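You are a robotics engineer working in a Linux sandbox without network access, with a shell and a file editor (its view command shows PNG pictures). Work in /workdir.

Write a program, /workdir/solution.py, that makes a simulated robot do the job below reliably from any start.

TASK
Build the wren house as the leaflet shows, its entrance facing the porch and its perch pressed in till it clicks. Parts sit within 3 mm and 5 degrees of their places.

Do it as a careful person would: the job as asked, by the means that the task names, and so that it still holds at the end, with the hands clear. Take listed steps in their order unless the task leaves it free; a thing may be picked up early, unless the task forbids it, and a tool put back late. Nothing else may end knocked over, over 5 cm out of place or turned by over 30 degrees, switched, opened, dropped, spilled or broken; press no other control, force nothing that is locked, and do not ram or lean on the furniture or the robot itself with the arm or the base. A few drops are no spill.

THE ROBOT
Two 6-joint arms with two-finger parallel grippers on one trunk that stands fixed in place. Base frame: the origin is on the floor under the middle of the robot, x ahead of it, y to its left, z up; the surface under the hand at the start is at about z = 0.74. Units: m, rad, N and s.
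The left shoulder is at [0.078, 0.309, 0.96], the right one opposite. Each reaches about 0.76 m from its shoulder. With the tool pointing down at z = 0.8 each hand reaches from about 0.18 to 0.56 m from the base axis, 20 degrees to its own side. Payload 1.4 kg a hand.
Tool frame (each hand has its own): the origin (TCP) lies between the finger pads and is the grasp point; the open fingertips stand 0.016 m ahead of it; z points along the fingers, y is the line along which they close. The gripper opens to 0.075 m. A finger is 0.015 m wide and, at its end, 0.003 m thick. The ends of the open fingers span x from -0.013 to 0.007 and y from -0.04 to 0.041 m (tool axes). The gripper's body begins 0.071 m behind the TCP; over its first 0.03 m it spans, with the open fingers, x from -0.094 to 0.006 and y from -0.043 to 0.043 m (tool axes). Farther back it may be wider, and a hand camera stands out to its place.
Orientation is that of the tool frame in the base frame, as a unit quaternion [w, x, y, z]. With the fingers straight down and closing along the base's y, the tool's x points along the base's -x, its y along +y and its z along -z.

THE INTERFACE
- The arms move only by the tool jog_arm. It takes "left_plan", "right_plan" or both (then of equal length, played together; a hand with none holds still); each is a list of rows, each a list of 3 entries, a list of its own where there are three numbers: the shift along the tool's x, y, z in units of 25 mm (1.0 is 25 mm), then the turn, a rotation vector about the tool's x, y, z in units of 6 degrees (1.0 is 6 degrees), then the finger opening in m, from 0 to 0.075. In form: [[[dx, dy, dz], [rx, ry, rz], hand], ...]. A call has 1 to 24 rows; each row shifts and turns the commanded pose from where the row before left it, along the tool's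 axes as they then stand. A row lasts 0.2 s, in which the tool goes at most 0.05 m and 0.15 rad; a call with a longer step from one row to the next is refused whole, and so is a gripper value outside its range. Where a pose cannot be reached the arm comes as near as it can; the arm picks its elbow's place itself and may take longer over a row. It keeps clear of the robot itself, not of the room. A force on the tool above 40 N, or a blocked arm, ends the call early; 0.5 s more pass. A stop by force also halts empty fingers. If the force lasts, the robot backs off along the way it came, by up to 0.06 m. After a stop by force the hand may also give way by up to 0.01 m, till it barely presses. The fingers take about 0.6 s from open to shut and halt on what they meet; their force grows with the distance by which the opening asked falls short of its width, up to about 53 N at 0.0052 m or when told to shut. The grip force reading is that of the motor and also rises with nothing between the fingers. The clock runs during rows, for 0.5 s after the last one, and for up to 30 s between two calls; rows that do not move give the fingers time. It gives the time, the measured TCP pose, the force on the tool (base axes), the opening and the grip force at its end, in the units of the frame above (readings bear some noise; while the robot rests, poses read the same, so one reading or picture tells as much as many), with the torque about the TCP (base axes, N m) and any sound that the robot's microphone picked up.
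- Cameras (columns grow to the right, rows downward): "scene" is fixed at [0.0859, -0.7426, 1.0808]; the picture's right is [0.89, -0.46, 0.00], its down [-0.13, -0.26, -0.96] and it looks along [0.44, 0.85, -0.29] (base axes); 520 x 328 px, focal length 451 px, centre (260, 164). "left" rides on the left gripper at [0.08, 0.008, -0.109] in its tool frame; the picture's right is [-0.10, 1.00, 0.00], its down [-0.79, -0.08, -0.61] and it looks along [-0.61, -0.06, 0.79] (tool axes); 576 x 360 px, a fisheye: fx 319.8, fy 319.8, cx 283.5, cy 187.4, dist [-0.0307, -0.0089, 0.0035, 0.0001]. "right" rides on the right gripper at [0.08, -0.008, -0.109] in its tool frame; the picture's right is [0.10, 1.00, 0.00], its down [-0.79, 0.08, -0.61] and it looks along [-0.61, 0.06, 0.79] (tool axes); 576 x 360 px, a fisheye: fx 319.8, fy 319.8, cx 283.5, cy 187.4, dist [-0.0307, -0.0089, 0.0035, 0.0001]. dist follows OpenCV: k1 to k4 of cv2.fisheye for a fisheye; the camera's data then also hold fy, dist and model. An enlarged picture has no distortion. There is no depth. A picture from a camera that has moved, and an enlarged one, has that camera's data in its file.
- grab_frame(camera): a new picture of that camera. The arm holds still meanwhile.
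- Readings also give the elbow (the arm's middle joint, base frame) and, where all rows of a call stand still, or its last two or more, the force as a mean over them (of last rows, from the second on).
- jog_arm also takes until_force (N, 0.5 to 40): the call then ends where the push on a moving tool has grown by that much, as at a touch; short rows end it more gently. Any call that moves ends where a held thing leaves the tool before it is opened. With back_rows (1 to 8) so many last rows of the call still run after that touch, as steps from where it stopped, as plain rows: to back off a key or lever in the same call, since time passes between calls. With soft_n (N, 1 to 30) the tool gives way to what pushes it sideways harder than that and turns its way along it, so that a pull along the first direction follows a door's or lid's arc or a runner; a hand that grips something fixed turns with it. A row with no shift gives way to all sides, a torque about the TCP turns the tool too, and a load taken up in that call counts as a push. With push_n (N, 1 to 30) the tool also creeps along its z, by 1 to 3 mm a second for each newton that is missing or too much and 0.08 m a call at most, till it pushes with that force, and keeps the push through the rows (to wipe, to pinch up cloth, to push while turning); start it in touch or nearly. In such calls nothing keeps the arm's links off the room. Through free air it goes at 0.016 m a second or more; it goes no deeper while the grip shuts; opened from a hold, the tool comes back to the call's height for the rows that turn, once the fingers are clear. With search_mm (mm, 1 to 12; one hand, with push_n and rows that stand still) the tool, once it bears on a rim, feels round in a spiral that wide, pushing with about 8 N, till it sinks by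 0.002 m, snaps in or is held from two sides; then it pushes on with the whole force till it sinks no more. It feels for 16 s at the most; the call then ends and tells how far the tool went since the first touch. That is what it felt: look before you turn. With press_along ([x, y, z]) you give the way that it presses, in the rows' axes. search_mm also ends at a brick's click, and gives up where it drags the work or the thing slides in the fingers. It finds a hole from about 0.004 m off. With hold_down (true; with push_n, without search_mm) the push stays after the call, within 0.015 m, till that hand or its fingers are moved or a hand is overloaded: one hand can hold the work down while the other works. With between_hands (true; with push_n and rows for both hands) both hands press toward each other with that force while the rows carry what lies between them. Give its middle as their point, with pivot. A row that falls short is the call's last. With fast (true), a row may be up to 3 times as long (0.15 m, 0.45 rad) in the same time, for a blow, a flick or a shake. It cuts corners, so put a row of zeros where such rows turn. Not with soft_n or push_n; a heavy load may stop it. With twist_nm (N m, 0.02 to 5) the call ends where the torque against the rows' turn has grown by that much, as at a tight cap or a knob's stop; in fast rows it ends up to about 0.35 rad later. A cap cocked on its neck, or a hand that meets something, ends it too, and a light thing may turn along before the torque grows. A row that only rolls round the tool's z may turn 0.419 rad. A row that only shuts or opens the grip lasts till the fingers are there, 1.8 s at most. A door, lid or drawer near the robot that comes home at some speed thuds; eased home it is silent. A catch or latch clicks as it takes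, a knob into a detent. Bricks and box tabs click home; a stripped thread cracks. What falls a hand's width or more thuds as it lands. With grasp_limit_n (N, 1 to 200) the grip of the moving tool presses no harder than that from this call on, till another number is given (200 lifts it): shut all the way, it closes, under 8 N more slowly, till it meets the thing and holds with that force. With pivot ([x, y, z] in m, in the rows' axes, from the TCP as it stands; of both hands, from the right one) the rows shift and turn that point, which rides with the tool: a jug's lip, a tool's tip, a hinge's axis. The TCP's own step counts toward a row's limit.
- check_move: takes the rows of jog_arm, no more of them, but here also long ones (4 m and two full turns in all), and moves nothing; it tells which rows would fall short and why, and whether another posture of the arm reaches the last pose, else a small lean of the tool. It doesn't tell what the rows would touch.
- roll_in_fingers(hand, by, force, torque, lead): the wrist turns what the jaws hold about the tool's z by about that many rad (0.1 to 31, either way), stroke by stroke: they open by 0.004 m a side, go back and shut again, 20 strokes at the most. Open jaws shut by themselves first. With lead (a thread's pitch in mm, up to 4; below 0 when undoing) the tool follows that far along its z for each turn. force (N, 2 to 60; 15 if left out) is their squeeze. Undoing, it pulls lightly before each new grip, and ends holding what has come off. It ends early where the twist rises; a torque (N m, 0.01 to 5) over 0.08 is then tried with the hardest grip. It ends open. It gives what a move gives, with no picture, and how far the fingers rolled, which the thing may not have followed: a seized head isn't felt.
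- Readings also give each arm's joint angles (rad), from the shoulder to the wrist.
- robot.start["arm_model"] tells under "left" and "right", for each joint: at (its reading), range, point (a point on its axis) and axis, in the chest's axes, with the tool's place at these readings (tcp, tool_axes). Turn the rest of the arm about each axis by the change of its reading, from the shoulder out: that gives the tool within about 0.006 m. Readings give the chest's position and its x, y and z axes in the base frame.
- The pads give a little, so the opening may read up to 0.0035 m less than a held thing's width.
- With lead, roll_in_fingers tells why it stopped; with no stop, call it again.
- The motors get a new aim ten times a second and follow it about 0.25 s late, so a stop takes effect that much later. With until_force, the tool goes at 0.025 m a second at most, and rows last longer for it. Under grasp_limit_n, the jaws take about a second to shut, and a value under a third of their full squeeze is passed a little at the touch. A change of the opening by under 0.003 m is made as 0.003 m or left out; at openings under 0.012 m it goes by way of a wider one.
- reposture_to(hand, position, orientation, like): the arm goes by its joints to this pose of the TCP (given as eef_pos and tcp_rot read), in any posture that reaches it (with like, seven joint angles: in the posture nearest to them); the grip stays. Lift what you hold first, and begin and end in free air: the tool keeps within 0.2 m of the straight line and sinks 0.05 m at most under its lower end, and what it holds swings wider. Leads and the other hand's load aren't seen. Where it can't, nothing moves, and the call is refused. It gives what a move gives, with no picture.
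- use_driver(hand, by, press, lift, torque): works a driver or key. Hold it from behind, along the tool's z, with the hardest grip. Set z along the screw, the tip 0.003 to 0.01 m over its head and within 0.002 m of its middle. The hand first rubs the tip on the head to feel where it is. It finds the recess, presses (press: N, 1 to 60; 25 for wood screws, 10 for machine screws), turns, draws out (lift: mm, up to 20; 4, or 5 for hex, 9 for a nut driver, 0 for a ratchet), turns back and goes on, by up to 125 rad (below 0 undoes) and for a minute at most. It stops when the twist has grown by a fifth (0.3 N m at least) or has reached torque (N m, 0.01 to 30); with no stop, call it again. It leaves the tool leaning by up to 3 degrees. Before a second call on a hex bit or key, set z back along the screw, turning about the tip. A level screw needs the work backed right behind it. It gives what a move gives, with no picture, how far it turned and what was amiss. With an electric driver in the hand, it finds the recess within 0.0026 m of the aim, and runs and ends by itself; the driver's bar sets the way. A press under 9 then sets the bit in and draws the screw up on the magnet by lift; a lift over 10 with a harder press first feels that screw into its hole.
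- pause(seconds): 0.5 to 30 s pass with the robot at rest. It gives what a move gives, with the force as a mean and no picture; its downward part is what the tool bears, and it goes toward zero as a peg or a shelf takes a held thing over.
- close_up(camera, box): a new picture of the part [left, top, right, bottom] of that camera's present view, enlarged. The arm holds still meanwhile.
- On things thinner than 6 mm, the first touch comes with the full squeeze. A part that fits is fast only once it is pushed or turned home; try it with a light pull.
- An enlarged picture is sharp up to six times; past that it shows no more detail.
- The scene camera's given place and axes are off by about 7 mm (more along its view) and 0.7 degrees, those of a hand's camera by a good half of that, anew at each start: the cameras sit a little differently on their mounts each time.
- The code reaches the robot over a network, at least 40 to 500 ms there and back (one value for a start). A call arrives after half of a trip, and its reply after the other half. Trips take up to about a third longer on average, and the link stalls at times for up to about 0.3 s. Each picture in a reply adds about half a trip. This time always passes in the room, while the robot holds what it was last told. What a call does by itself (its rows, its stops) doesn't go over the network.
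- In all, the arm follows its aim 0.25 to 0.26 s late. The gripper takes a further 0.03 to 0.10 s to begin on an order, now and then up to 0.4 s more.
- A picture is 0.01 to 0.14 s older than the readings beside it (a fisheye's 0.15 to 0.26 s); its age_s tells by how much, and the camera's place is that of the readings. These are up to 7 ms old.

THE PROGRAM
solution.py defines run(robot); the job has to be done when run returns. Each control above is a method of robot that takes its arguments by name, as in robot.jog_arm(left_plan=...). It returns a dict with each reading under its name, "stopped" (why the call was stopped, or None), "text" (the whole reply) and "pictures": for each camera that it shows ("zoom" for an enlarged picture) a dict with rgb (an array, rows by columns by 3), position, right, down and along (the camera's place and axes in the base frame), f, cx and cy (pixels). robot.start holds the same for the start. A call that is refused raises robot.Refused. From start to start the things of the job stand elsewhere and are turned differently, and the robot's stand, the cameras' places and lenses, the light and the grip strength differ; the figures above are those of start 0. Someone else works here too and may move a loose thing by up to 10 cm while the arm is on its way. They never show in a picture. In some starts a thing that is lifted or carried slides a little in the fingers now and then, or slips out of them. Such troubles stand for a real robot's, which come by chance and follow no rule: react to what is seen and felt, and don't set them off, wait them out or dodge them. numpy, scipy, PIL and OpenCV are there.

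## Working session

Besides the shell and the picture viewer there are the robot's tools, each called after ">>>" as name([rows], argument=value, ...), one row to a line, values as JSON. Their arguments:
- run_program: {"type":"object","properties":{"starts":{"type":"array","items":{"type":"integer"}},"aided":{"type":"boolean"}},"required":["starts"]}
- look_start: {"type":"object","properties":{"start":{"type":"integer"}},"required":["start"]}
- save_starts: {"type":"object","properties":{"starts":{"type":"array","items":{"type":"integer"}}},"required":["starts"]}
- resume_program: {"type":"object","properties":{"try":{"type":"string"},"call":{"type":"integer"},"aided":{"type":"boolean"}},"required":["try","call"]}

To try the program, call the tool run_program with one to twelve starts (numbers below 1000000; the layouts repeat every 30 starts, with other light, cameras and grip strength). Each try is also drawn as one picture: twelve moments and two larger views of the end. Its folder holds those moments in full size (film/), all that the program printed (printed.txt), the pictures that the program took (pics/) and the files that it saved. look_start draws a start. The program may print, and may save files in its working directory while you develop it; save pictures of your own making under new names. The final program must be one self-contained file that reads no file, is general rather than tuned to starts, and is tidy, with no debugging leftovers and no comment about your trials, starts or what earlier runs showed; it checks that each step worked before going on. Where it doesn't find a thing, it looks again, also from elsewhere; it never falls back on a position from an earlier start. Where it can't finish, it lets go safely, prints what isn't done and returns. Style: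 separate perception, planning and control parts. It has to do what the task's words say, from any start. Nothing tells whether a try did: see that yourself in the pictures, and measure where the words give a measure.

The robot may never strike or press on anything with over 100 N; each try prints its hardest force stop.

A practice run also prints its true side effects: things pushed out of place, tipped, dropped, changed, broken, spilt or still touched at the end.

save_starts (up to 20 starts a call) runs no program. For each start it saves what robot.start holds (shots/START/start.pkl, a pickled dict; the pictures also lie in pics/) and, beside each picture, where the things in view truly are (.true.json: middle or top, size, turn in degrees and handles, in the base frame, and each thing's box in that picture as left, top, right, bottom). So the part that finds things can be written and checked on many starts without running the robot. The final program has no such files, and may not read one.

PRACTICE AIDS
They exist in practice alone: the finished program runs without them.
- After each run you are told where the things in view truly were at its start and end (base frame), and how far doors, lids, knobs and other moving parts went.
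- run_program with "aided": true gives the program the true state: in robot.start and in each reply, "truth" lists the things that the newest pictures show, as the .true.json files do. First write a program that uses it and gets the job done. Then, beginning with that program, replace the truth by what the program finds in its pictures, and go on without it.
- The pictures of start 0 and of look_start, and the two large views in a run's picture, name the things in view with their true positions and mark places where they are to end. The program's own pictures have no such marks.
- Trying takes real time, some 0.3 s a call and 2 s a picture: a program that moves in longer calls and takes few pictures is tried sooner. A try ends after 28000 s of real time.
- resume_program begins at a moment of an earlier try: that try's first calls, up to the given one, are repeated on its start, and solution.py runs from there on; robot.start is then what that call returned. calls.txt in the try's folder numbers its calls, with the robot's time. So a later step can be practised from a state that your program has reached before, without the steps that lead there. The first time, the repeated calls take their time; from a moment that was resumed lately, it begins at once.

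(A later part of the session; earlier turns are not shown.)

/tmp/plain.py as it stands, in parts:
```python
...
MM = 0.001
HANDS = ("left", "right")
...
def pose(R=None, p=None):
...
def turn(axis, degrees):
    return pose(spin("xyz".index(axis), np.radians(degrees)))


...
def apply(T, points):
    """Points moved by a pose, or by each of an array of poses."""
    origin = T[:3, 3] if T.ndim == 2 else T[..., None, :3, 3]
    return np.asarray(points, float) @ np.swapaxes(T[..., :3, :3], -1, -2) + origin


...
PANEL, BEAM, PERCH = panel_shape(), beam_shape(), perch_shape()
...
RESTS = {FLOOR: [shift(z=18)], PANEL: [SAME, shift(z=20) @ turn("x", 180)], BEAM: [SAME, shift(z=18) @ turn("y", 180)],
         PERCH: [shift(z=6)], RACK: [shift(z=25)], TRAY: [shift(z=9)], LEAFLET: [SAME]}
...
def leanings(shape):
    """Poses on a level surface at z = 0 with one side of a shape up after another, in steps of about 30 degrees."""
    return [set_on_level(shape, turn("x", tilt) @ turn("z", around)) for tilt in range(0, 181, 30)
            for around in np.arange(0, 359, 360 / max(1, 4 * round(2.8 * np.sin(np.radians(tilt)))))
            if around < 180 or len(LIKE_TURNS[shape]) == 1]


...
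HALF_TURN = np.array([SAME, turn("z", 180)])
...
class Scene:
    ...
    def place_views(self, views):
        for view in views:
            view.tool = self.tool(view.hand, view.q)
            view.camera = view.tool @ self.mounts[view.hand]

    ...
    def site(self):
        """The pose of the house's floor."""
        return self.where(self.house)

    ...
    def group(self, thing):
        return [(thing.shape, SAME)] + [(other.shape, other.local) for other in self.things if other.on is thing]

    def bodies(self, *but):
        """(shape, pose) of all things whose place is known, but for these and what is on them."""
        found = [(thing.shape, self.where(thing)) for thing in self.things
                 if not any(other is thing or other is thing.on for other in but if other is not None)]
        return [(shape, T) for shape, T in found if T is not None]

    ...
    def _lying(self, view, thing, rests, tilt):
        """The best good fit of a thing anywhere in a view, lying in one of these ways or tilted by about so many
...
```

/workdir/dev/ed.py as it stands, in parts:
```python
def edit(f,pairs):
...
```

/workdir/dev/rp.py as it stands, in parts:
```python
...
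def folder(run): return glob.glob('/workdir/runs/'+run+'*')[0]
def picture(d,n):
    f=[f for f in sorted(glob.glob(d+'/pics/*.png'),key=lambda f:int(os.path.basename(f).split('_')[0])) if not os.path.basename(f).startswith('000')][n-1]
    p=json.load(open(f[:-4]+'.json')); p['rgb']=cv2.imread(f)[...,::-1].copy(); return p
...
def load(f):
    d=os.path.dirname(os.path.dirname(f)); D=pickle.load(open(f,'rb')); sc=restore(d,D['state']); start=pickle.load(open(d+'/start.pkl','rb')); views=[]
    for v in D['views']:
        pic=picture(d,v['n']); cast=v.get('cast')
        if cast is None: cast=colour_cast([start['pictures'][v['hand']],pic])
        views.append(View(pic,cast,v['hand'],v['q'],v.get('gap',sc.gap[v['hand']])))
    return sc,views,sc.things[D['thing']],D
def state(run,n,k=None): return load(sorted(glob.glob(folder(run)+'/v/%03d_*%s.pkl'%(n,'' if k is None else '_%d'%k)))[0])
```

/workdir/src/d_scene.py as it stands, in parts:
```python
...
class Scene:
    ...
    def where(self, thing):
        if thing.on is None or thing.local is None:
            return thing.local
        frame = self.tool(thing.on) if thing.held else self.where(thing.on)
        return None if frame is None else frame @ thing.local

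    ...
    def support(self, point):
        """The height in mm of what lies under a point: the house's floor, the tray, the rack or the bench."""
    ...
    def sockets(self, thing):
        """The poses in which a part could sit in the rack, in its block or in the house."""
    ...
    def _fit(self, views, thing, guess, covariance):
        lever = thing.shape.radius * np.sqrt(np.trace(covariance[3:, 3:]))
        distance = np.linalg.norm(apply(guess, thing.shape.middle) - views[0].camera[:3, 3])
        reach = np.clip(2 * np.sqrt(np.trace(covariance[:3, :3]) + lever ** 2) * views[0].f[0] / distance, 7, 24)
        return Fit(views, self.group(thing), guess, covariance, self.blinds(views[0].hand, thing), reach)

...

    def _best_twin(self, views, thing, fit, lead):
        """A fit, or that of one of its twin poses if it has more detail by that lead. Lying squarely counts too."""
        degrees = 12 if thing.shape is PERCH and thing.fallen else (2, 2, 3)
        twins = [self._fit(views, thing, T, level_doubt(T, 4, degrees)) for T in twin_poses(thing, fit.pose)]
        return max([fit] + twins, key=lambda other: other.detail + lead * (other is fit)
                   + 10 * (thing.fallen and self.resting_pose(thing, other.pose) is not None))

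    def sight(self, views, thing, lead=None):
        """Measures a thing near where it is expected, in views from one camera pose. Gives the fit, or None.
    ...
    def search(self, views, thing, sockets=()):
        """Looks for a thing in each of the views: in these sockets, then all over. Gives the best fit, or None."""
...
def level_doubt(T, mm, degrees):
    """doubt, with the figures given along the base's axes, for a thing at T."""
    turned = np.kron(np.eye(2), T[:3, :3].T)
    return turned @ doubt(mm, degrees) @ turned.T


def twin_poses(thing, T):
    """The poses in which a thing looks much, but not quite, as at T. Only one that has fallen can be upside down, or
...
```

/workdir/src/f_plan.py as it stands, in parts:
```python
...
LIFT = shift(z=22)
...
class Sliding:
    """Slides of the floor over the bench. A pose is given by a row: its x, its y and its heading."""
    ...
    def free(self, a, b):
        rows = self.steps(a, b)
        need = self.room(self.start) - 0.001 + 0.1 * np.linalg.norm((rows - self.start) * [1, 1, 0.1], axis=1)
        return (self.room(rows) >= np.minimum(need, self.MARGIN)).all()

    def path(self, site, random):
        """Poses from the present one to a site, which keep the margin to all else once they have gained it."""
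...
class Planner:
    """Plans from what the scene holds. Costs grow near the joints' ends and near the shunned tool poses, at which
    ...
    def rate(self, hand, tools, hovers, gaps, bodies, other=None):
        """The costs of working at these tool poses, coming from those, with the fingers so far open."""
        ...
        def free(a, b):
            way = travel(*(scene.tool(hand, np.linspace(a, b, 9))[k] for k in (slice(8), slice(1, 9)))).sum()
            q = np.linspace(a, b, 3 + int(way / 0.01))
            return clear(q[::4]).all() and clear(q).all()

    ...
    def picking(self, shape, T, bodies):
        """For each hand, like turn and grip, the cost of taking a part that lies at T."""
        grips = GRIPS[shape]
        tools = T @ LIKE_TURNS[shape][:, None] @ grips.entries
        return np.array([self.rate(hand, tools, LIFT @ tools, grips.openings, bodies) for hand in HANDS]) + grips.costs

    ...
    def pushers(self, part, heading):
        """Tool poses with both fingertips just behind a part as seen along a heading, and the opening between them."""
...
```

>>> resume_program(try="054_start440", call=294)

```text
start 440: the program ran to its end; ended at 785 s after 133 calls; force stops 0; side effects: none; picture: runs/056_start440/film.png
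truly, at the start (base frame, m): wren house floor middle [0.311, 0.017, 0.749], turned 147.0 degrees; plain gable middle [0.449, 0.276, 0.828], turned -93.0 degrees; entrance gable middle [0.379, 0.28, 0.828], turned -93.0 degrees; wren house wall middle [0.304, 0.283, 0.803], turned -93.0 degrees; roof panel middle [0.402, -0.201, 0.759], turned -91.0 degrees; wren house wall middle [0.233, 0.285, 0.803], turned -93.0 degrees; roof panel middle [0.366, -0.342, 0.759], turned -27.0 degrees; ridge beam middle [0.247, -0.223, 0.758], turned -1.0 degrees; perch middle [0.304, -0.199, 0.755], turned -47.0 degrees; roof parts board middle [0.346, -0.259, 0.751], turned -91.0 degrees; slotted wall board middle [0.339, 0.281, 0.752], turned -93.0 degrees; wren house leaflet middle [0.634, -0.023, 0.873], turned -94.0 degrees
truly, at the end (base frame, m): wren house floor middle [0.311, 0.019, 0.749], turned 146.0 degrees; plain gable middle [0.275, -0.035, 0.821], turned -34.0 degrees; entrance gable middle [0.33, 0.047, 0.821], turned 146.0 degrees; roof panel middle [0.346, -0.022, 0.868], turned -34.0 degrees; wren house wall middle [0.344, -0.021, 0.796], turned -124.0 degrees; roof panel middle [0.26, 0.035, 0.868], turned 146.0 degrees; ridge beam middle [0.302, 0.007, 0.892], turned 147.0 degrees; perch middle [0.341, 0.063, 0.794], turned -34.0 degrees; slotted wall board middle [0.339, 0.281, 0.752], turned -93.0 degrees; roof parts board middle [0.346, -0.259, 0.751], turned -91.0 degrees
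the perch is not seen where it should be
the perch can be neither taken nor pushed
left []
```

```bash
cd /workdir; grep -v "sight floor\|sight tray\|sight rack" runs/056_start440/log.txt | cut -c1-130 | grep -v "^       [lr] p" | head -70
```

```text
 527.8 #2 FIND perch
         v001r search perch FAIL 0.89/39  
         v007r search perch ok 0.77/118 [   6.3  240.9   20.5   63.7 -101.   -12.7] s-1
         v016r search perch ok 0.92/139 [ -11.8 -373.3   11.    14.6  -25.4   43.1] s-1
         v017r sight perch ok 0.79/119 [-0.1 -0.6 -0.2 -2.7  0.1 -0.6] s1
 590.1 #34 FETCH perch
 590.1 #34 TAKE perch grip[-13.2   6.3  11.  148.   -7.  -26.1]
         v018r sight perch FAIL 0.44/53  
!! the perch is not seen where it should be
 600.8 #37 WITHDRAW left
 600.8 #37 WITHDRAW right
 600.8 #37 FIND perch
         v019r search perch ok 0.83/121 [-20.9 -28.  -12.4 -15.7  19.3 -40.7] s-1
         v020r sight perch ok 0.99/132 [-0.5 -3.4 -5.   1.6  6.5 -4. ] s4
 600.8 #39 FETCH perch
 600.8 #39 NUDGE perch
!! the perch can be neither taken nor pushed
 600.8 #39 WITHDRAW left
 600.8 #39 WITHDRAW right
 600.8 #39 FIND perch
         v021r search perch ok 0.91/138 [-21.9  29.6  29.   20.7 -33.2  54.4] s-1
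         v022r sight perch FAIL 0.75/114  
         v023r search perch ok 0.84/128 [-14.2  39.1  27.6  10.5 -25.3  47.5] s-1
         v024r sight perch FAIL 0.68/102  
         v025r search perch ok 0.85/105 [-31.1  15.3  17.2  28.    1.8 158.8] s-1
         v026r sight perch ok 0.76/86 [-22.4  -0.3   0.5  -1.1  12.7 172.2] s5097
 641.3 #49 FETCH perch
 641.3 #49 TAKE perch grip[-20.8   6.3  11.   -7.3 155.1 -41.5]
         v027r sight perch ok 0.77/105 [  7.1   1.5  -0.8   1.1 -16.2  27.8] s87
 650.0 #52 WITHDRAW right
 650.0 #52 FETCH perch
 650.0 #52 TAKE perch grip[-23.6   2.9  11.  157.1   6.9  52.6]
         v028r sight perch ok 1.00/133 [ 3.9 -6.6 -1.9 -7.6  0.2 -0.6] s47
         v029r sight perch ok 0.98/134 [-0.3  0.6 -2.3  0.3  0.2  0. ] s15
 664.4 #60 WITHDRAW right
 665.9 #61 DELIVER perch
 665.9 #61 REGRIP perch 
         v030r sight perch ok 0.83/69 [-0.5  0.1 -1.4  0.1  1.7 -0.2] s1
 665.9 #62 LAY_DOWN perch  
 678.3 #67 RELEASE perch
 679.3 #68 WITHDRAW right
         v032r sight perch ok 1.00/135 [ 1.5 -2.4  1.   0.1 -0.   0.5] s1
 680.8 #70 FETCH perch
 680.8 #70 TAKE perch grip[-23.6   2.9  11.  157.1   6.9  52.6]
         v033l sight perch ok 1.00/134 [-0.5 -0.3  0.2 -0.1  0.3 -0.1] s1
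         v034l sight perch ok 0.99/132 [ 0.5 -0.1  0.4  0.2 -0.3  0.2] s2
 704.4 #83 WITHDRAW left
 705.7 #84 DELIVER perch
         v036l sight perch ok 0.98/81 [ 0.6  0.5  0.6  0.1 -0.6  0.1] s0
 714.3 #88 WATCH right perch
         v044l sight perch ok 0.99/82 [ 0.   0.1  0.1  0.  -0.  -0. ] s0
 730.2 #101 PRESS  
         v046l sight perch ok 1.00/83 [-0.   0.  -0.  -0.   0.1 -0. ] s0
   => depth -4.9 of 9 offsets [-13.9   2.3  -0.1]
         v049l sight perch ok 0.95/79 [-0.  -0.  -0.1 -0.   0.2 -0.1] s0
 746.3 #114 PUSH perch  
   => depth 8.2 of 9 offsets [-0.8  0.7 -1. ]
 766.2 #124 PUSH perch 
 771.1 #130 RELEASE perch
   => placed perch [ 0.4  0.5 -0.9  0.8  0.1  0.5]
 773.2 #131 FINISH 
 773.2 #131 WITHDRAW left
 774.9 #132 WITHDRAW right
!! left []
errors {'left': array([ 0.5,  0.5, -0.3,  0.4, -0.1, -3. ,  0. ,  0. ,  0.1,  0.7,  1.3,  0. ]), 'right': array([-0.5,  0.6, -0.2,
```

```bash
cd /workdir/dev; python m.py 056_start440 4 16 17 18 19 21 22 25 28; cat > /tmp/t.py <<'E'
from rp import *
np.set_printoptions(precision=1,suppress=True,linewidth=200)
import shutil
d=folder('056_start440'); shutil.copy(folder('054_start440')+'/start.pkl',d+'/start.pkl')
print(sorted(os.listdir(d+'/pics'))[:6])
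def show(f): return None if f is None else '%.2f/%d merit %.0f detail %.0f at %s axis %s'%(f.share,f.count,f.merit,f.detail,apply(f.pose,PERCH.middle)*1e3,f.pose[:3,0]*100)
for n in (16,19,21,23,25):
    sc,views,th,D=load(d+'/v/%03d_search_11.pkl'%n); sc.place_views(views); print(n,views[0].camera[:3,3]*1e3)
    f0=sc._fit
    def fit(*a,**k):
        f=f0(*a,**k); L.append(f); return f
    sc._fit=fit
    for way in [(RESTS[PERCH],2),(leanings(PERCH),12)]:
        L=[]; f=sc._lying(views[0],th,*way); print('  ',show(f))
        if way[1]==2:
            for f in L[:6]: print('        ',show(f))
E
PYTHONPATH=$PYTHONPATH:/workdir/dev python /tmp/t.py; grep -n -B2 -A8 "def merit\|self.merit\|self.detail" ../src/c_vision.py | head -60
```

```text
['337_right.json', '337_right.png', '338_right.json', '338_right.png', '341_right.json', '341_right.png']
16 [ 374.6 -371.5  905.6]
   None
         0.48/72 merit -47 detail 0 at [ 547.  -478.   750.9] axis [-47.6  88.   -1.1]
         0.58/45 merit -5 detail 22 at [ 486.1 -348.9  751.8] axis [ 48.2 -87.6  -0. ]
         0.45/57 merit -48 detail -5 at [ 521.9 -436.9  753.5] axis [-30.4  95.3  -0.3]
         0.48/39 merit -26 detail 9 at [ 511.3 -408.2  751.9] axis [ 47.1 -88.2   0.3]
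         0.28/41 merit -117 detail -75 at [ 515.7 -408.3  754.8] axis [-46.2  88.7  -0.1]
         0.46/51 merit -37 detail -1 at [ 517.6 -424.3  752.3] axis [-30.4  95.3   0.1]
   None
19 [ 498.8 -415.2  908.4]
   0.84/127 merit 89 detail 108 at [ 571.  -491.7  747.5] axis [55.6 74.9 36. ]
         0.75/100 merit 50 detail 64 at [ 570.7 -491.4  747.8] axis [78.9 61.4 -1.1]
         0.42/57 merit -60 detail -32 at [ 571.3 -489.1  749.8] axis [-78.2 -62.4   0.4]
         0.43/58 merit -57 detail -49 at [ 564.4 -494.4  750.1] axis [-78.3 -62.2   0.3]
         0.37/49 merit -77 detail -42 at [ 562.7 -495.5  751.3] axis [85.2 52.4 -0.5]
         0.19/21 merit -111 detail -68 at [ 549.  -501.1  751.1] axis [95.9 28.2 -0.5]
         0.32/46 merit -100 detail -54 at [ 564.9 -497.2  750.2] axis [60.3 79.8  0.5]
   1.00/133 merit 133 detail 133 at [ 574.9 -494.8  740.1] axis [79.5 60.5 -3.5]
21 [ 373.8 -425.6  917.6]
   0.66/81 merit 18 detail 68 at [ 605.2 -597.6  749.4] axis [ 57.5 -81.8   2.8]
         0.55/85 merit -19 detail 51 at [ 570.7 -544.5  753.4] axis [-64.9  76.1   0. ]
         0.60/73 merit 1 detail 59 at [ 605.2 -597.7  750.1] axis [ 60.7 -79.4   0. ]
         0.54/67 merit -17 detail 50 at [ 600.3 -593.7  752.8] axis [ 53.8 -84.3   0.3]
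         0.54/65 merit -19 detail 42 at [ 616.2 -599.   751.4] axis [ 62.6 -78.    0.2]
         0.38/50 merit -71 detail 26 at [ 588.1 -573.6  753. ] axis [ 38.2 -92.4  -0. ]
         0.38/56 merit -82 detail 28 at [ 578.7 -554.6  751.4] axis [-70.5  70.9   0.7]
   None
23 [ 371.  -352.3  913.8]
   0.71/97 merit 39 detail 52 at [ 520.3 -474.   750.8] axis [95.7 29.  -2. ]
         0.71/97 merit 39 detail 52 at [ 520.3 -474.   750.8] axis [95.7 29.  -2. ]
         0.68/55 merit 16 detail 47 at [ 538.  -624.3  752.7] axis [-34.9 -93.7  -0.6]
         0.43/46 merit -44 detail 28 at [ 535.8 -621.4  752.6] axis [59.  80.7  1.4]
         0.44/67 merit -60 detail -15 at [ 522.6 -472.3  751.8] axis [-92.9 -37.1  -0.3]
         0.73/55 merit 25 detail 49 at [ 534.6 -623.1  752.3] axis [-60.1 -79.9   0.7]
         0.32/30 merit -68 detail -4 at [ 535.8 -618.3  752.3] axis [87.  49.3 -1.1]
   0.69/104 merit 33 detail 60 at [ 511.1 -466.   761.4] axis [14.6 75.3 64.2]
25 [ 231.2 -330.7 1003.4]
   0.94/119 merit 107 detail 117 at [ 367.1 -269.4  749.2] axis [24.4 97.   0.5]
         0.94/119 merit 107 detail 117 at [ 367.1 -269.4  749.2] axis [24.4 97.   0.5]
         0.49/73 merit -42 detail 15 at [ 366.4 -270.7  751.4] axis [-34.  -94.1   0.3]
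         0.27/40 merit -125 detail -91 at [ 411.9 -336.   751.6] axis [-67.8 -73.5  -0.2]
         0.33/36 merit -72 detail -56 at [ 402.1 -349.2  751.7] axis [53.4 84.5  0.2]
         0.33/49 merit -98 detail -55 at [ 367.3 -255.8  751. ] axis [ -6.4 -99.8   0.1]
         0.28/38 merit -110 detail -86 at [ 409.2 -332.5  750.8] axis [66.5 74.7 -0. ]
   0.94/119 merit 107 detail 117 at [ 367.  -269.   749.6] axis [27.3 96.  -6.8]
220-        offsets = s + 0.25 * (before - after) / np.minimum(before - 2 * slope + after, -1e-6)
221-        best = np.argsort(-merit, axis=1)[:, :3]
222:        self.merit = np.take_along_axis(merit, best, 1)
223:        self.offsets = np.where(self.merit > 0.02, np.take_along_axis(offsets, best, 1), 1e3)
224-
225-    def match(self, T, scale):
226-        """Misses against the best edges, in units of their scatter, and their weights; their slopes by a twist of T
227-        and by the usual swelling of a contour in a picture."""
228-        T = self.to_camera @ T
229-        P = apply(T, self.points)
230-        pixels = self.view.project(P)
231-        scatter = np.maximum(scale, np.hypot(0.9, 0.3 * self.per_mm))[:, None]
--
233-                           for axis in T[:3, :3].T], 1) / scatter
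234-        misses = (self.offsets - ((pixels - self.pixels) * self.normal).sum(1)[:, None]) / scatter
235:        weights = self.merit / (1 + misses ** 2) ** 2
236-        pick = np.argmax(weights, 1)[:, None]
237-        swelling = ~self.crease * np.hypot(0.35, 0.15 * self.per_mm) / scatter[:, 0]
238-        return (np.take_along_axis(misses, pick, 1)[:, 0], np.take_along_axis(weights, pick, 1)[:, 0],
239-                np.c_[slopes, np.cross(self.points, slopes), swelling])
240-
241-    def promise(self):
242-        """About the information that a fit of this outline would give."""
243-        J = np.c_[self.across / MM, np.cross(self.points, self.across) / MM, 0.25 * ~self.crease]
--
261-    def __init__(self, views, group, guess, covariance, others=(), reach=14, prior=None):
262-        prior, stiffness = guess if prior is None else prior, np.linalg.inv(covariance)
263:        self.pose, self.outlines, self.count, self.share, self.detail = guess, [], 0, 0.0, 0.0
264-        self.information, self.pull = np.zeros((6, 6)), np.zeros(6)
265-        for reach in [r for r in (24, 14, 7) if r <= reach] + [4, 3]:
266-            self.outlines = [o for o in (Outline(view, group, self.pose, others) for view in views) if len(o)]
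267-            if not self.outlines:
268-                return
269-            for outline in self.outlines:
270-                outline.find_edges(reach)
271-            for scale in np.geomspace(0.7, 0.3, 4) * reach:
--
278-        contour = ~crease & (found | lit)
279-        self.count, self.share = int(found[contour].sum()), float(found[contour].sum() / max(1, contour.sum()))
280:        self.detail = float((1 + rim) @ np.where(found, 1, -0.3 - 1.2 * wrong))
281-
282-    def _weigh(self, scale):
283-        miss, weight, J = (np.concatenate(x) for x in zip(*(o.match(self.pose, scale) for o in self.outlines)))
284-        normal = without_swelling(J.T * weight * self.TRUST @ np.c_[J, miss])
285-        self.information, self.pull = normal[:6, :6], normal[:6, 7]
286-        return miss, weight
287-
288-    @property
289:    def merit(self):
290-        """Grows with the points found and falls with those missed."""
291-        return self.count * (1 - 1.5 * (1 / max(self.share, 0.01) - 1))
292-
293-
294-def align_by_colour(view, group, T, degrees, others=()):
295-    """Turns a group about the camera, by up to so many degrees, till its contour has its colour just inside."""
296-    outline = Outline(view, group, T, others)
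297-    rows = outline.silhouette(250)
```

View /tmp/m.png

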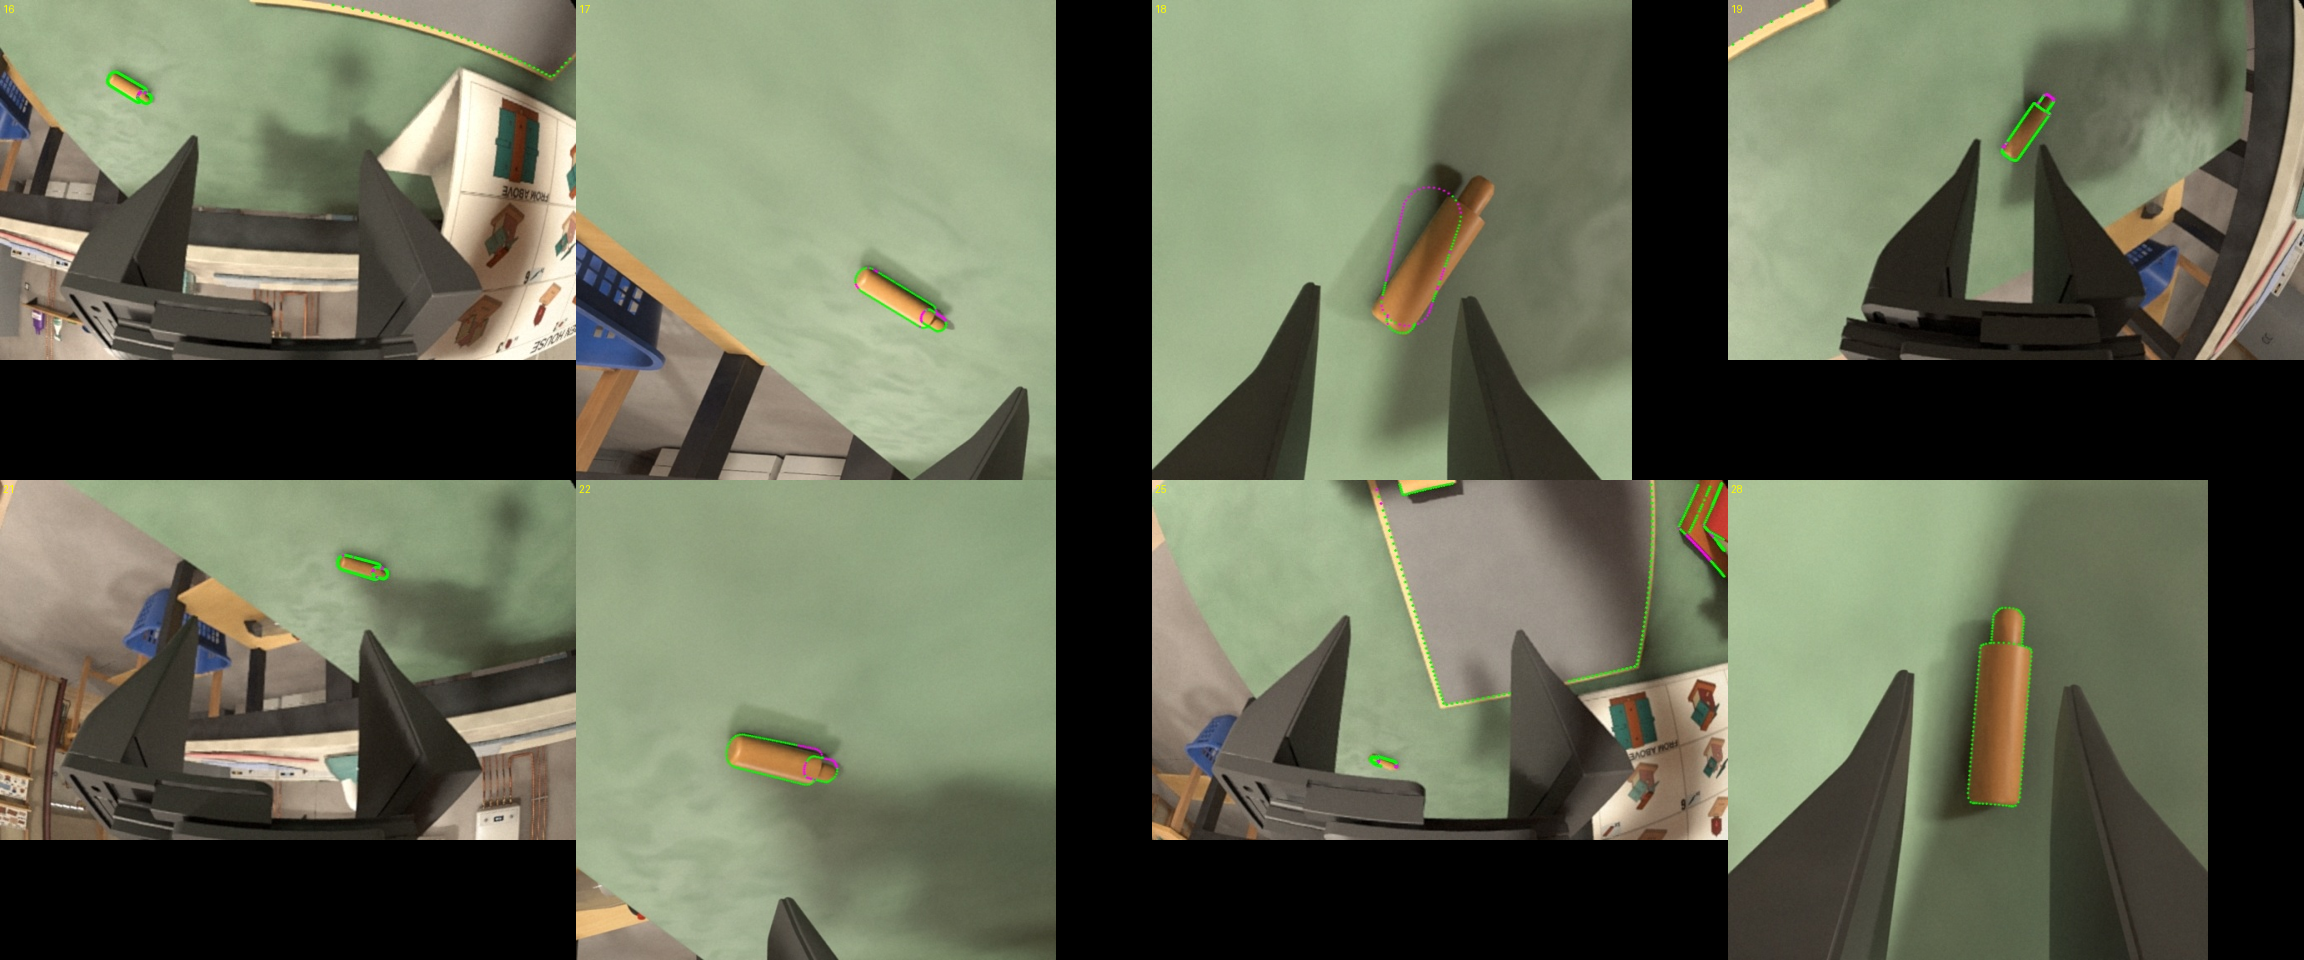

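```bash
cd /workdir/dev; ls ../runs/056_start440/pics | grep png | sort -n | head -8; python - <<'E'
import cv2,glob,os,numpy as np
d='/workdir/runs/056_start440'
fs=sorted(glob.glob(d+'/pics/*.png'),key=lambda f:int(os.path.basename(f).split('_')[0]))
for n in (1,16,25):
    v=cv2.imread(d+'/v/%03d.jpg'%n).astype(float)
    print(n,[ (k,os.path.basename(f)) for k,f in enumerate(fs) if cv2.imread(f).shape==v.shape and np.abs(cv2.imread(f)-v).mean()<9])
E
cat t_perch_fallen.py
```

```text
337_right.png
338_right.png
341_right.png
343_right.png
345_right.png
347_right.png
349_right.png
351_right.png
1 [(0, '337_right.png'), (1, '338_right.png')]
16 [(16, '370_right.png')]
25 [(25, '386_right.png')]
from rp import *
np.set_printoptions(precision=1,suppress=True,linewidth=200)
for d in sorted(glob.glob('/workdir/runs/05[1-3]_*')):
    if '053_start433' in d: continue
    for f in sorted(glob.glob(d+'/v/*_11.pkl')):
        sc,views,th,D=load(f)
        if not th.fallen or th.held: continue
        if 'search' in f: r=sc.search(views,th,sc.sockets(th))
        else: r=sc.sight(views,th,0)
        if r is not None: T=sc.where(th); print(f[14:],'%.2f/%d'%(r.share,r.count),apply(T,PERCH.middle)*1e3,T[:3,0],'<<<' if abs(T[2,0])>0.15 else '')
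sc,views,th,D=load(glob.glob(folder('053_start433')+'/v/086_search_11.pkl')[0]); sc.search(views,th,sc.sockets(th)); pl=Planner(sc)
for dz in (0,4,8):
    th.local=shift(z=4*(dz>0))@th.local
    c=pl.take_costs(th); print(dz,np.isfinite(c).sum(),c.min(), pl.errand(PERCH)[2] is not None)
```

```bash
cd /workdir/dev; python - <<'E'
s=open('rp.py').read()
s=s.replace("if not os.path.basename(f).startswith('000')][n-1]","if not os.path.basename(f).startswith('000')][n-1+(not glob.glob(d+'/pics/000*'))]")
open('rp.py','w').write(s)
from ed import edit
edit('d_scene.py',[(("    def _best_twin(self, views, thing, fit, lead):","        return max([fit] + twins"),'''    def _laid_flat(self, view, T):
        """The two poses, end for end, in which the perch lies flat on the lines of sight to where it is at T."""
        eye, ends = view.camera[:3, 3], apply(T, np.outer((-1, 1), (0.02, 0, 0)) + PERCH.middle)
        tail, tip = eye + (ends - eye) * ((self.support(ends[0]) + 6) * MM - eye[2]) / (ends - eye)[:, 2:]
        heading = np.degrees(np.arctan2(*(tip - tail)[1::-1]))
        return pose(None, (tail + tip) / 2) @ turn("z", heading) @ HALF_TURN @ pose(None, -PERCH.middle)

    def _best_twin(self, views, thing, fit, lead):
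        """A fit, or that of one of its twin poses if it has more detail by that lead. Lying squarely counts too."""
        guesses = [(T, (2, 2, 3)) for T in twin_poses(thing, fit.pose)]
        if thing.shape is PERCH and thing.fallen:
            guesses = [(T, 12) for T, _ in guesses] + [(T, (1, 1, 6)) for T in self._laid_flat(views[0], fit.pose)]
        twins = [self._fit(views, thing, T, level_doubt(T, 4, degrees)) for T, degrees in guesses]
''')])
E
cat > /tmp/t.py <<'E'
from rp import *
np.set_printoptions(precision=1,suppress=True,linewidth=200)
d=folder('056_start440')
def show(f): return None if f is None else '%.2f/%d merit %.0f detail %.0f at %s axis %s'%(f.share,f.count,f.merit,f.detail,apply(f.pose,PERCH.middle)*1e3,f.pose[:3,0]*100)
for n in (7,16,19,21,23,25):
    sc,views,th,D=load(d+'/v/%03d_search_11.pkl'%n); t0=time.time(); f=sc.search(views,th,sc.sockets(th)); print(n,show(f),'%.1fs'%(time.time()-t0))
    g=glob.glob(d+'/v/%03d_sight_11.pkl'%(n+1))
    if f and g: print('     zoom',show(sc.sight(load(g[0])[1],th,0)), apply(sc.where(th),PERCH.middle)*1e3,sc.where(th)[:3,0]*100)
E
PYTHONPATH=$PYTHONPATH:/workdir/dev python /tmp/t.py
```

```text
Traceback (most recent call last):
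  File "/tmp/t.py", line 6, in <module>
    sc,views,th,D=load(d+'/v/%03d_search_11.pkl'%n); t0=time.time(); f=sc.search(views,th,sc.sockets(th)); print(n,show(f),'%.1fs'%(time.time()-t0))
                  ~~~~^^^^^^^^^^^^^^^^^^^^^^^^^^^^^
  File "/workdir/dev/rp.py", line 16, in load
    d=os.path.dirname(os.path.dirname(f)); D=pickle.load(open(f,'rb')); sc=restore(d,D['state']); start=pickle.load(open(d+'/start.pkl','rb')); views=[]
                                                         ~~~~^^^^^^^^
FileNotFoundError: [Errno 2] No such file or directory: '/workdir/runs/056_start440/v/007_search_11.pkl'
```

```bash
cd /workdir/dev; sed -i 's/(7,16,/(16,/; s/^from rp import \*/from rp import *\nimport time/' /tmp/t.py; PYTHONPATH=$PYTHONPATH:/workdir/dev python /tmp/t.py
```

```text
16 0.92/139 merit 121 detail 135 at [ 554.3 -481.   760.5] axis [ 4.3 87.6 48. ] 3.7s
     zoom 0.96/131 merit 122 detail 129 at [ 575.7 -492.7  744.2] axis [78.4 62.1 -0.2] [ 574.1 -491.7  745.9] [78.4 62.1 -0. ]
19 0.94/125 merit 113 detail 123 at [ 573.6 -493.3  742.6] axis [78.6 61.8  0. ] 8.1s
     zoom 0.99/132 merit 130 detail 132 at [ 575.4 -494.6  740.8] axis [79.4 60.8 -3.3] [ 575.1 -493.5  745.8] [78.4 62.1 -0. ]
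21 0.91/138 merit 117 detail 134 at [ 548.9 -487.9  761.7] axis [-8.6 76.8 63.5] 12.8s
     zoom 0.88/120 merit 96 detail 101 at [ 568.6 -494.3  744.7] axis [78.  62.5 -0.3] [ 567.8 -494.1  746. ] [77.9 62.7 -0. ]
23 0.84/128 merit 92 detail 121 at [ 548.8 -477.4  761.4] axis [ 1.9 87.9 47.6] 4.3s
     zoom 0.88/119 merit 94 detail 95 at [ 568.6 -490.6  745.7] axis [77.8 62.9 -0.4] [ 568.7 -490.6  746. ] [77.5 63.2 -0. ]
25 0.85/105 merit 78 detail 100 at [ 565.  -490.7  751.2] axis [-88.6 -33.1  32.5] 2.6s
     zoom 0.76/86 merit 45 detail 78 at [ 562.4 -491.1  751.8] axis [ 92.1  20.6 -32.9] [ 560.2 -490.   753.5] [ 92.2  20.2 -33. ]
```

```bash
cd /workdir/dev; sed -i 's#05\[1-3\]_\*#05[1-4]_*#' t_perch_fallen.py; sed -i "s/    if '053_start433' in d: continue/    if any(k in d for k in ('053_start433','054_start440','054_start443')): continue/" t_perch_fallen.py; timeout 560 python t_perch_fallen.py
```

```text
051_start342/v/081_search_11.pkl 0.97/117 [ 412.1 -235.7  755. ] [ 1.   0.2 -0. ] 
051_start342/v/082_sight_11.pkl 0.98/121 [ 411.5 -235.6  755.2] [ 1.   0.2 -0. ] 
051_start342/v/083_sight_11.pkl 0.99/135 [ 412.  -235.5  755. ] [ 1.   0.2 -0. ] 
051_start342/v/084_sight_11.pkl 0.98/132 [ 411.8 -235.5  755. ] [ 1.   0.2 -0. ] 
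051_start342/v/087_sight_11.pkl 1.00/136 [ 394.8 -133.8  747.4] [ 1.   0.2 -0. ] 
051_start342/v/088_sight_11.pkl 1.00/134 [ 395.7 -132.8  746.5] [ 1.   0.2 -0. ] 
051_start342/v/089_sight_11.pkl 1.00/137 [ 395.3 -133.   746.4] [ 1.   0.2 -0. ] 
052_start401/v/094_search_11.pkl 0.93/141 [ 533.4 -107.6  746. ] [-0.4 -0.9  0. ] 
052_start401/v/095_sight_11.pkl 1.00/152 [ 533.3 -107.6  746. ] [-0.4 -0.9  0. ] 
052_start401/v/096_sight_11.pkl 0.97/148 [ 533.3 -107.5  745.9] [-0.4 -0.9  0. ] 
052_start401/v/097_sight_11.pkl 0.93/141 [ 533.2 -107.4  745.9] [-0.4 -0.9  0. ] 
052_start401/v/100_sight_11.pkl 0.98/149 [519.9 -51.7 746.7] [-0.2 -1.   0. ] 
052_start401/v/101_sight_11.pkl 1.00/136 [520.8 -51.8 746.4] [-0.2 -1.  -0. ] 
052_start401/v/102_sight_11.pkl 1.00/135 [520.5 -52.5 745.9] [-0.2 -1.   0. ] 
052_start403/v/100_search_11.pkl 0.99/143 [ 266.2 -198.6  755. ] [-0.9 -0.5  0. ] 
052_start403/v/101_sight_11.pkl 0.99/142 [ 266.1 -198.5  755. ] [-0.9 -0.5  0. ] 
052_start403/v/102_sight_11.pkl 1.00/145 [ 266.1 -198.5  755. ] [-0.9 -0.5  0. ] 
052_start403/v/103_sight_11.pkl 1.00/144 [ 266.  -198.5  754.9] [-0.9 -0.5  0. ] 
052_start405/v/095_search_11.pkl 0.74/86 [ 286.6 -292.1  761.4] [-0.6  0.6  0.5] <<<
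052_start405/v/096_sight_11.pkl 0.78/94 [ 286.7 -291.9  760.1] [-0.6  0.6  0.5] <<<
052_start405/v/097_sight_11.pkl 1.00/136 [ 293.  -299.3  755. ] [ 0.7 -0.7  0. ] 
052_start405/v/101_sight_11.pkl 0.98/123 [ 310.3 -261.8  755.1] [ 0.2 -1.   0. ] 
052_start405/v/102_search_11.pkl 0.90/113 [ 309.9 -261.2  755. ] [ 0.2 -1.  -0. ] 
052_start405/v/103_sight_11.pkl 0.98/124 [ 309.9 -261.3  755. ] [ 0.2 -1.  -0. ] 
052_start405/v/104_sight_11.pkl 1.00/135 [ 309.2 -260.3  755.3] [ 0.2 -1.  -0. ] 
052_start405/v/105_sight_11.pkl 0.98/129 [ 309.2 -260.3  755.3] [ 0.2 -1.  -0. ] 
052_start411/v/090_search_11.pkl 0.92/71 [ 408.3 -207.4  755. ] [ 1.  -0.3  0. ] 
052_start411/v/091_sight_11.pkl 1.00/90 [ 408.1 -207.   755. ] [ 1.  -0.3  0. ] 
052_start411/v/092_sight_11.pkl 0.99/134 [ 408. -207.  755.] [ 1.  -0.3  0. ] 
052_start411/v/093_sight_11.pkl 0.99/132 [ 407.9 -206.9  755.1] [ 1.  -0.3  0. ] 
052_start411/v/096_sight_11.pkl 0.99/135 [ 411.  -219.4  755.6] [-0.  1. -0.] 
052_start411/v/097_sight_11.pkl 1.00/135 [ 411.  -220.3  756.2] [-0.  1. -0.] 
052_start411/v/098_sight_11.pkl 0.94/126 [ 411.  -220.   755.8] [-0.  1. -0.] 
052_start415/v/116_search_11.pkl 0.96/120 [ 307.7 -155.2  755. ] [ 0.7  0.7 -0. ] 
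052_start415/v/117_sight_11.pkl 1.00/123 [ 307.7 -155.2  755. ] [ 0.7  0.7 -0. ] 
052_start415/v/118_sight_11.pkl 0.99/134 [ 307.7 -155.1  755.1] [ 0.7  0.7 -0. ] 
052_start415/v/119_sight_11.pkl 0.99/133 [ 307.6 -155.   755.1] [ 0.7  0.7 -0. ] 
052_start415/v/122_sight_11.pkl 0.99/135 [ 325.7 -136.1  755.7] [ 1.   0.2 -0. ] 
052_start415/v/123_sight_11.pkl 1.00/145 [ 325.7 -136.   755.6] [ 1.   0.2 -0. ] 
052_start415/v/124_sight_11.pkl 1.00/144 [ 325.8 -135.9  755.3] [ 1.   0.2 -0. ] 
052_start419/v/100_search_11.pkl 0.82/82 [213.  -39.1 746. ] [-0.8  0.6 -0. ] 
052_start419/v/104_search_11.pkl 0.75/115 [405.1 -96.8 768. ] [-0.2  0.5  0.8] <<<
052_start419/v/105_sight_11.pkl 0.97/127 [ 433.9 -103.4  746. ] [ 1.   0.2 -0. ] 
052_start419/v/106_sight_11.pkl 0.99/138 [ 433.3 -103.4  746.1] [ 1.   0.2 -0. ] 
052_start419/v/107_sight_11.pkl 1.00/136 [ 433.6 -103.5  746. ] [ 1.   0.2 -0. ] 
053_start423/v/101_search_11.pkl 1.00/115 [ 432.2 -124.1  746. ] [ 0.9  0.4 -0. ] 
053_start423/v/102_sight_11.pkl 0.96/110 [ 431.3 -124.4  746.1] [ 0.9  0.4 -0. ] 
053_start423/v/103_sight_11.pkl 1.00/47 [ 429.9 -125.2  746.4] [ 0.9  0.4 -0. ] 
053_start423/v/104_sight_11.pkl 0.98/147 [ 430.6 -125.1  746.3] [ 0.9  0.4 -0. ] 
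053_start423/v/107_sight_11.pkl 1.00/52 [ 398.4 -105.3  746.9] [ 1.   0.3 -0. ] 
053_start423/v/108_sight_11.pkl 1.00/137 [ 398.4 -105.7  747.9] [ 1.   0.2 -0. ] 
053_start423/v/109_sight_11.pkl 1.00/137 [ 398.5 -105.3  747.6] [ 1.   0.3 -0. ] 
053_start427/v/091_search_11.pkl 1.00/85 [ 294.7 -102.6  755. ] [-0.9 -0.5 -0. ] 
053_start427/v/092_sight_11.pkl 1.00/84 [ 294.8 -102.2  755. ] [-0.9 -0.5 -0. ] 
053_start427/v/093_sight_11.pkl 0.99/127 [ 294.8 -102.5  755. ] [-0.9 -0.5  0. ] 
053_start427/v/094_sight_11.pkl 0.98/132 [ 294.8 -102.4  755. ] [-0.9 -0.5  0. ] 
053_start427/v/097_sight_11.pkl 1.00/135 [ 278.2 -161.2  756.7] [-0.7 -0.7  0. ] 
053_start427/v/098_sight_11.pkl 1.00/147 [ 278.4 -161.   756.6] [-0.7 -0.7 -0. ] 
053_start427/v/099_sight_11.pkl 1.00/147 [ 278.2 -160.8  755.5] [-0.7 -0.7  0. ] 
053_start435/v/086_search_11.pkl 0.93/115 [ 286.3 -302.9  755. ] [ 0.9 -0.5 -0. ] 
053_start435/v/087_sight_11.pkl 1.00/137 [ 286.3 -302.3  755. ] [ 0.8 -0.5  0. ] 
053_start435/v/088_sight_11.pkl 1.00/137 [ 285.9 -301.7  755.2] [ 0.8 -0.5 -0. ] 
053_start435/v/089_sight_11.pkl 1.00/133 [ 285.9 -301.6  755.3] [ 0.8 -0.5 -0. ] 
053_start435/v/092_sight_11.pkl 1.00/135 [ 334.4 -262.2  755.4] [ 0.4 -0.9 -0. ] 
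053_start435/v/093_sight_11.pkl 0.99/134 [ 334.2 -262.3  755.9] [ 0.4 -0.9 -0. ] 
053_start435/v/094_sight_11.pkl 0.96/123 [ 334.3 -262.4  756. ] [ 0.4 -0.9 -0. ] 
054_start444/v/077_search_11.pkl 1.00/82 [ 392.2 -127.7  746. ] [-0.2  1.  -0. ] 
054_start444/v/078_sight_11.pkl 1.00/82 [ 392.4 -127.9  746. ] [-0.2  1.   0. ] 
054_start444/v/079_sight_11.pkl 1.00/145 [ 392.5 -127.8  746. ] [-0.2  1.   0. ] 
054_start444/v/080_sight_11.pkl 1.00/147 [ 392.4 -127.8  746. ] [-0.2  1.   0. ] 
0 0 inf False
4 4 1.421410587403852 True
8 9 0.8604123275487983 True
```

```bash
cd /workdir/dev; cat > /tmp/t.py <<'E'
from rp import *
import time
np.set_printoptions(precision=1,suppress=True,linewidth=200)
for run,n,k in (('054_start433',78,10),('054_start433',100,10),('053_start415',104,9)):
    sc,views,part,D=state(run,n,k); pl=Planner(sc); house=sc.house; sl=Sliding(sc); print(run,n,sl.start,np.degrees(sl.start[2]))
    others=sc.bodies(house,part); built=[(s,T) for s,T in sc.group(house)]
    for heading in range(0,360,20):
        way=turn('z',heading)[:3,0]; tools,gap=pl.pushers(house,heading)
        if not tools: print(heading,'no tools'); continue
        tools=np.array(tools); costs=np.array([pl.rate(h,tools,LIFT@tools,gap,sc.bodies()) for h in HANDS])
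        out=[]
        for L in (0.03,0.06,0.09):
            push=pose(None,L*way); end=sl.start+np.r_[L*way[:2],0]
            ok=sl.free(sl.start,end)
            c=pl.picking(part.shape,sc.where(part),others+[(s,push@sc.site@T) for s,T in built])
            out.append('%s/%d'%('free' if ok else 'blk',np.isfinite(c).sum()))
        print('  ',heading,'pushers',np.isfinite(costs).sum(),out)
E
PYTHONPATH=$PYTHONPATH:/workdir/dev python /tmp/t.py
```

```text
054_start433 78 [0.3 0.1 0.5] 30.14148972674056
   0 pushers 0 ['free/0', 'free/15', 'free/16']
   20 pushers 0 ['free/0', 'free/16', 'free/16']
   40 pushers 0 ['free/2', 'free/16', 'free/16']
   60 pushers 0 ['free/2', 'free/16', 'free/16']
   80 pushers 0 ['free/3', 'free/16', 'free/16']
   100 pushers 1 ['free/5', 'free/13', 'free/16']
   120 pushers 1 ['free/0', 'free/8', 'free/16']
   140 pushers 0 ['blk/0', 'blk/0', 'blk/12']
   160 pushers 0 ['blk/0', 'blk/0', 'blk/4']
   180 pushers 0 ['blk/0', 'blk/0', 'blk/0']
   200 pushers 0 ['blk/0', 'blk/0', 'blk/0']
   220 pushers 1 ['blk/0', 'blk/0', 'blk/0']
   240 pushers 1 ['blk/0', 'blk/0', 'blk/0']
   260 pushers 1 ['blk/0', 'blk/0', 'blk/0']
   280 pushers 0 ['blk/0', 'blk/0', 'blk/0']
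   300 pushers 0 ['blk/0', 'blk/0', 'blk/0']
   320 pushers 0 ['free/0', 'blk/0', 'blk/0']
   340 pushers 0 ['free/0', 'free/12', 'free/13']
054_start433 100 [0.3 0.1 0.5] 30.164657193115634
   0 pushers 0 ['free/0', 'free/7', 'free/8']
   20 pushers 0 ['free/0', 'free/8', 'free/8']
   40 pushers 0 ['free/0', 'free/8', 'free/8']
   60 pushers 0 ['free/0', 'free/8', 'free/8']
   80 pushers 0 ['free/1', 'free/8', 'free/8']
   100 pushers 1 ['free/1', 'free/6', 'free/8']
   120 pushers 1 ['blk/0', 'blk/0', 'blk/7']
   140 pushers 0 ['blk/0', 'blk/0', 'blk/5']
   160 pushers 0 ['blk/0', 'blk/0', 'blk/0']
   180 pushers 0 ['blk/0', 'blk/0', 'blk/0']
   200 pushers 0 ['blk/0', 'blk/0', 'blk/0']
   220 pushers 1 ['blk/0', 'blk/0', 'blk/0']
   240 pushers 1 ['blk/0', 'blk/0', 'blk/0']
   260 pushers 1 ['blk/0', 'blk/0', 'blk/0']
   280 pushers 0 ['blk/0', 'blk/0', 'blk/0']
   300 pushers 0 ['blk/0', 'blk/0', 'blk/0']
   320 pushers 0 ['free/0', 'blk/0', 'blk/0']
   340 pushers 0 ['free/0', 'free/5', 'free/5']
053_start415 104 [0.3 0.1 3.1] 179.47216285272012
   0 pushers 0 ['free/0', 'free/0', 'free/0']
   20 pushers 0 ['free/0', 'free/0', 'free/0']
   40 pushers 0 ['free/0', 'free/0', 'blk/0']
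   60 pushers 0 ['free/0', 'free/0', 'blk/0']
   80 pushers 0 ['free/0', 'blk/0', 'blk/0']
   100 pushers 0 ['free/0', 'blk/0', 'blk/0']
   120 pushers 1 ['blk/0', 'blk/0', 'blk/0']
   140 pushers 1 ['blk/0', 'blk/0', 'blk/0']
   160 pushers 0 ['blk/0', 'blk/0', 'blk/0']
   180 pushers 0 ['blk/0', 'blk/0', 'blk/0']
   200 pushers 1 ['blk/0', 'blk/0', 'blk/0']
   220 pushers 1 ['blk/0', 'blk/0', 'blk/0']
   240 pushers 0 ['blk/0', 'blk/0', 'blk/0']
   260 pushers 0 ['free/0', 'free/0', 'blk/0']
   280 pushers 0 ['free/0', 'free/0', 'blk/0']
   300 pushers 0 ['free/0', 'free/0', 'free/0']
   320 pushers 0 ['free/0', 'free/0', 'free/0']
   340 pushers 0 ['free/0', 'free/0', 'free/0']
```

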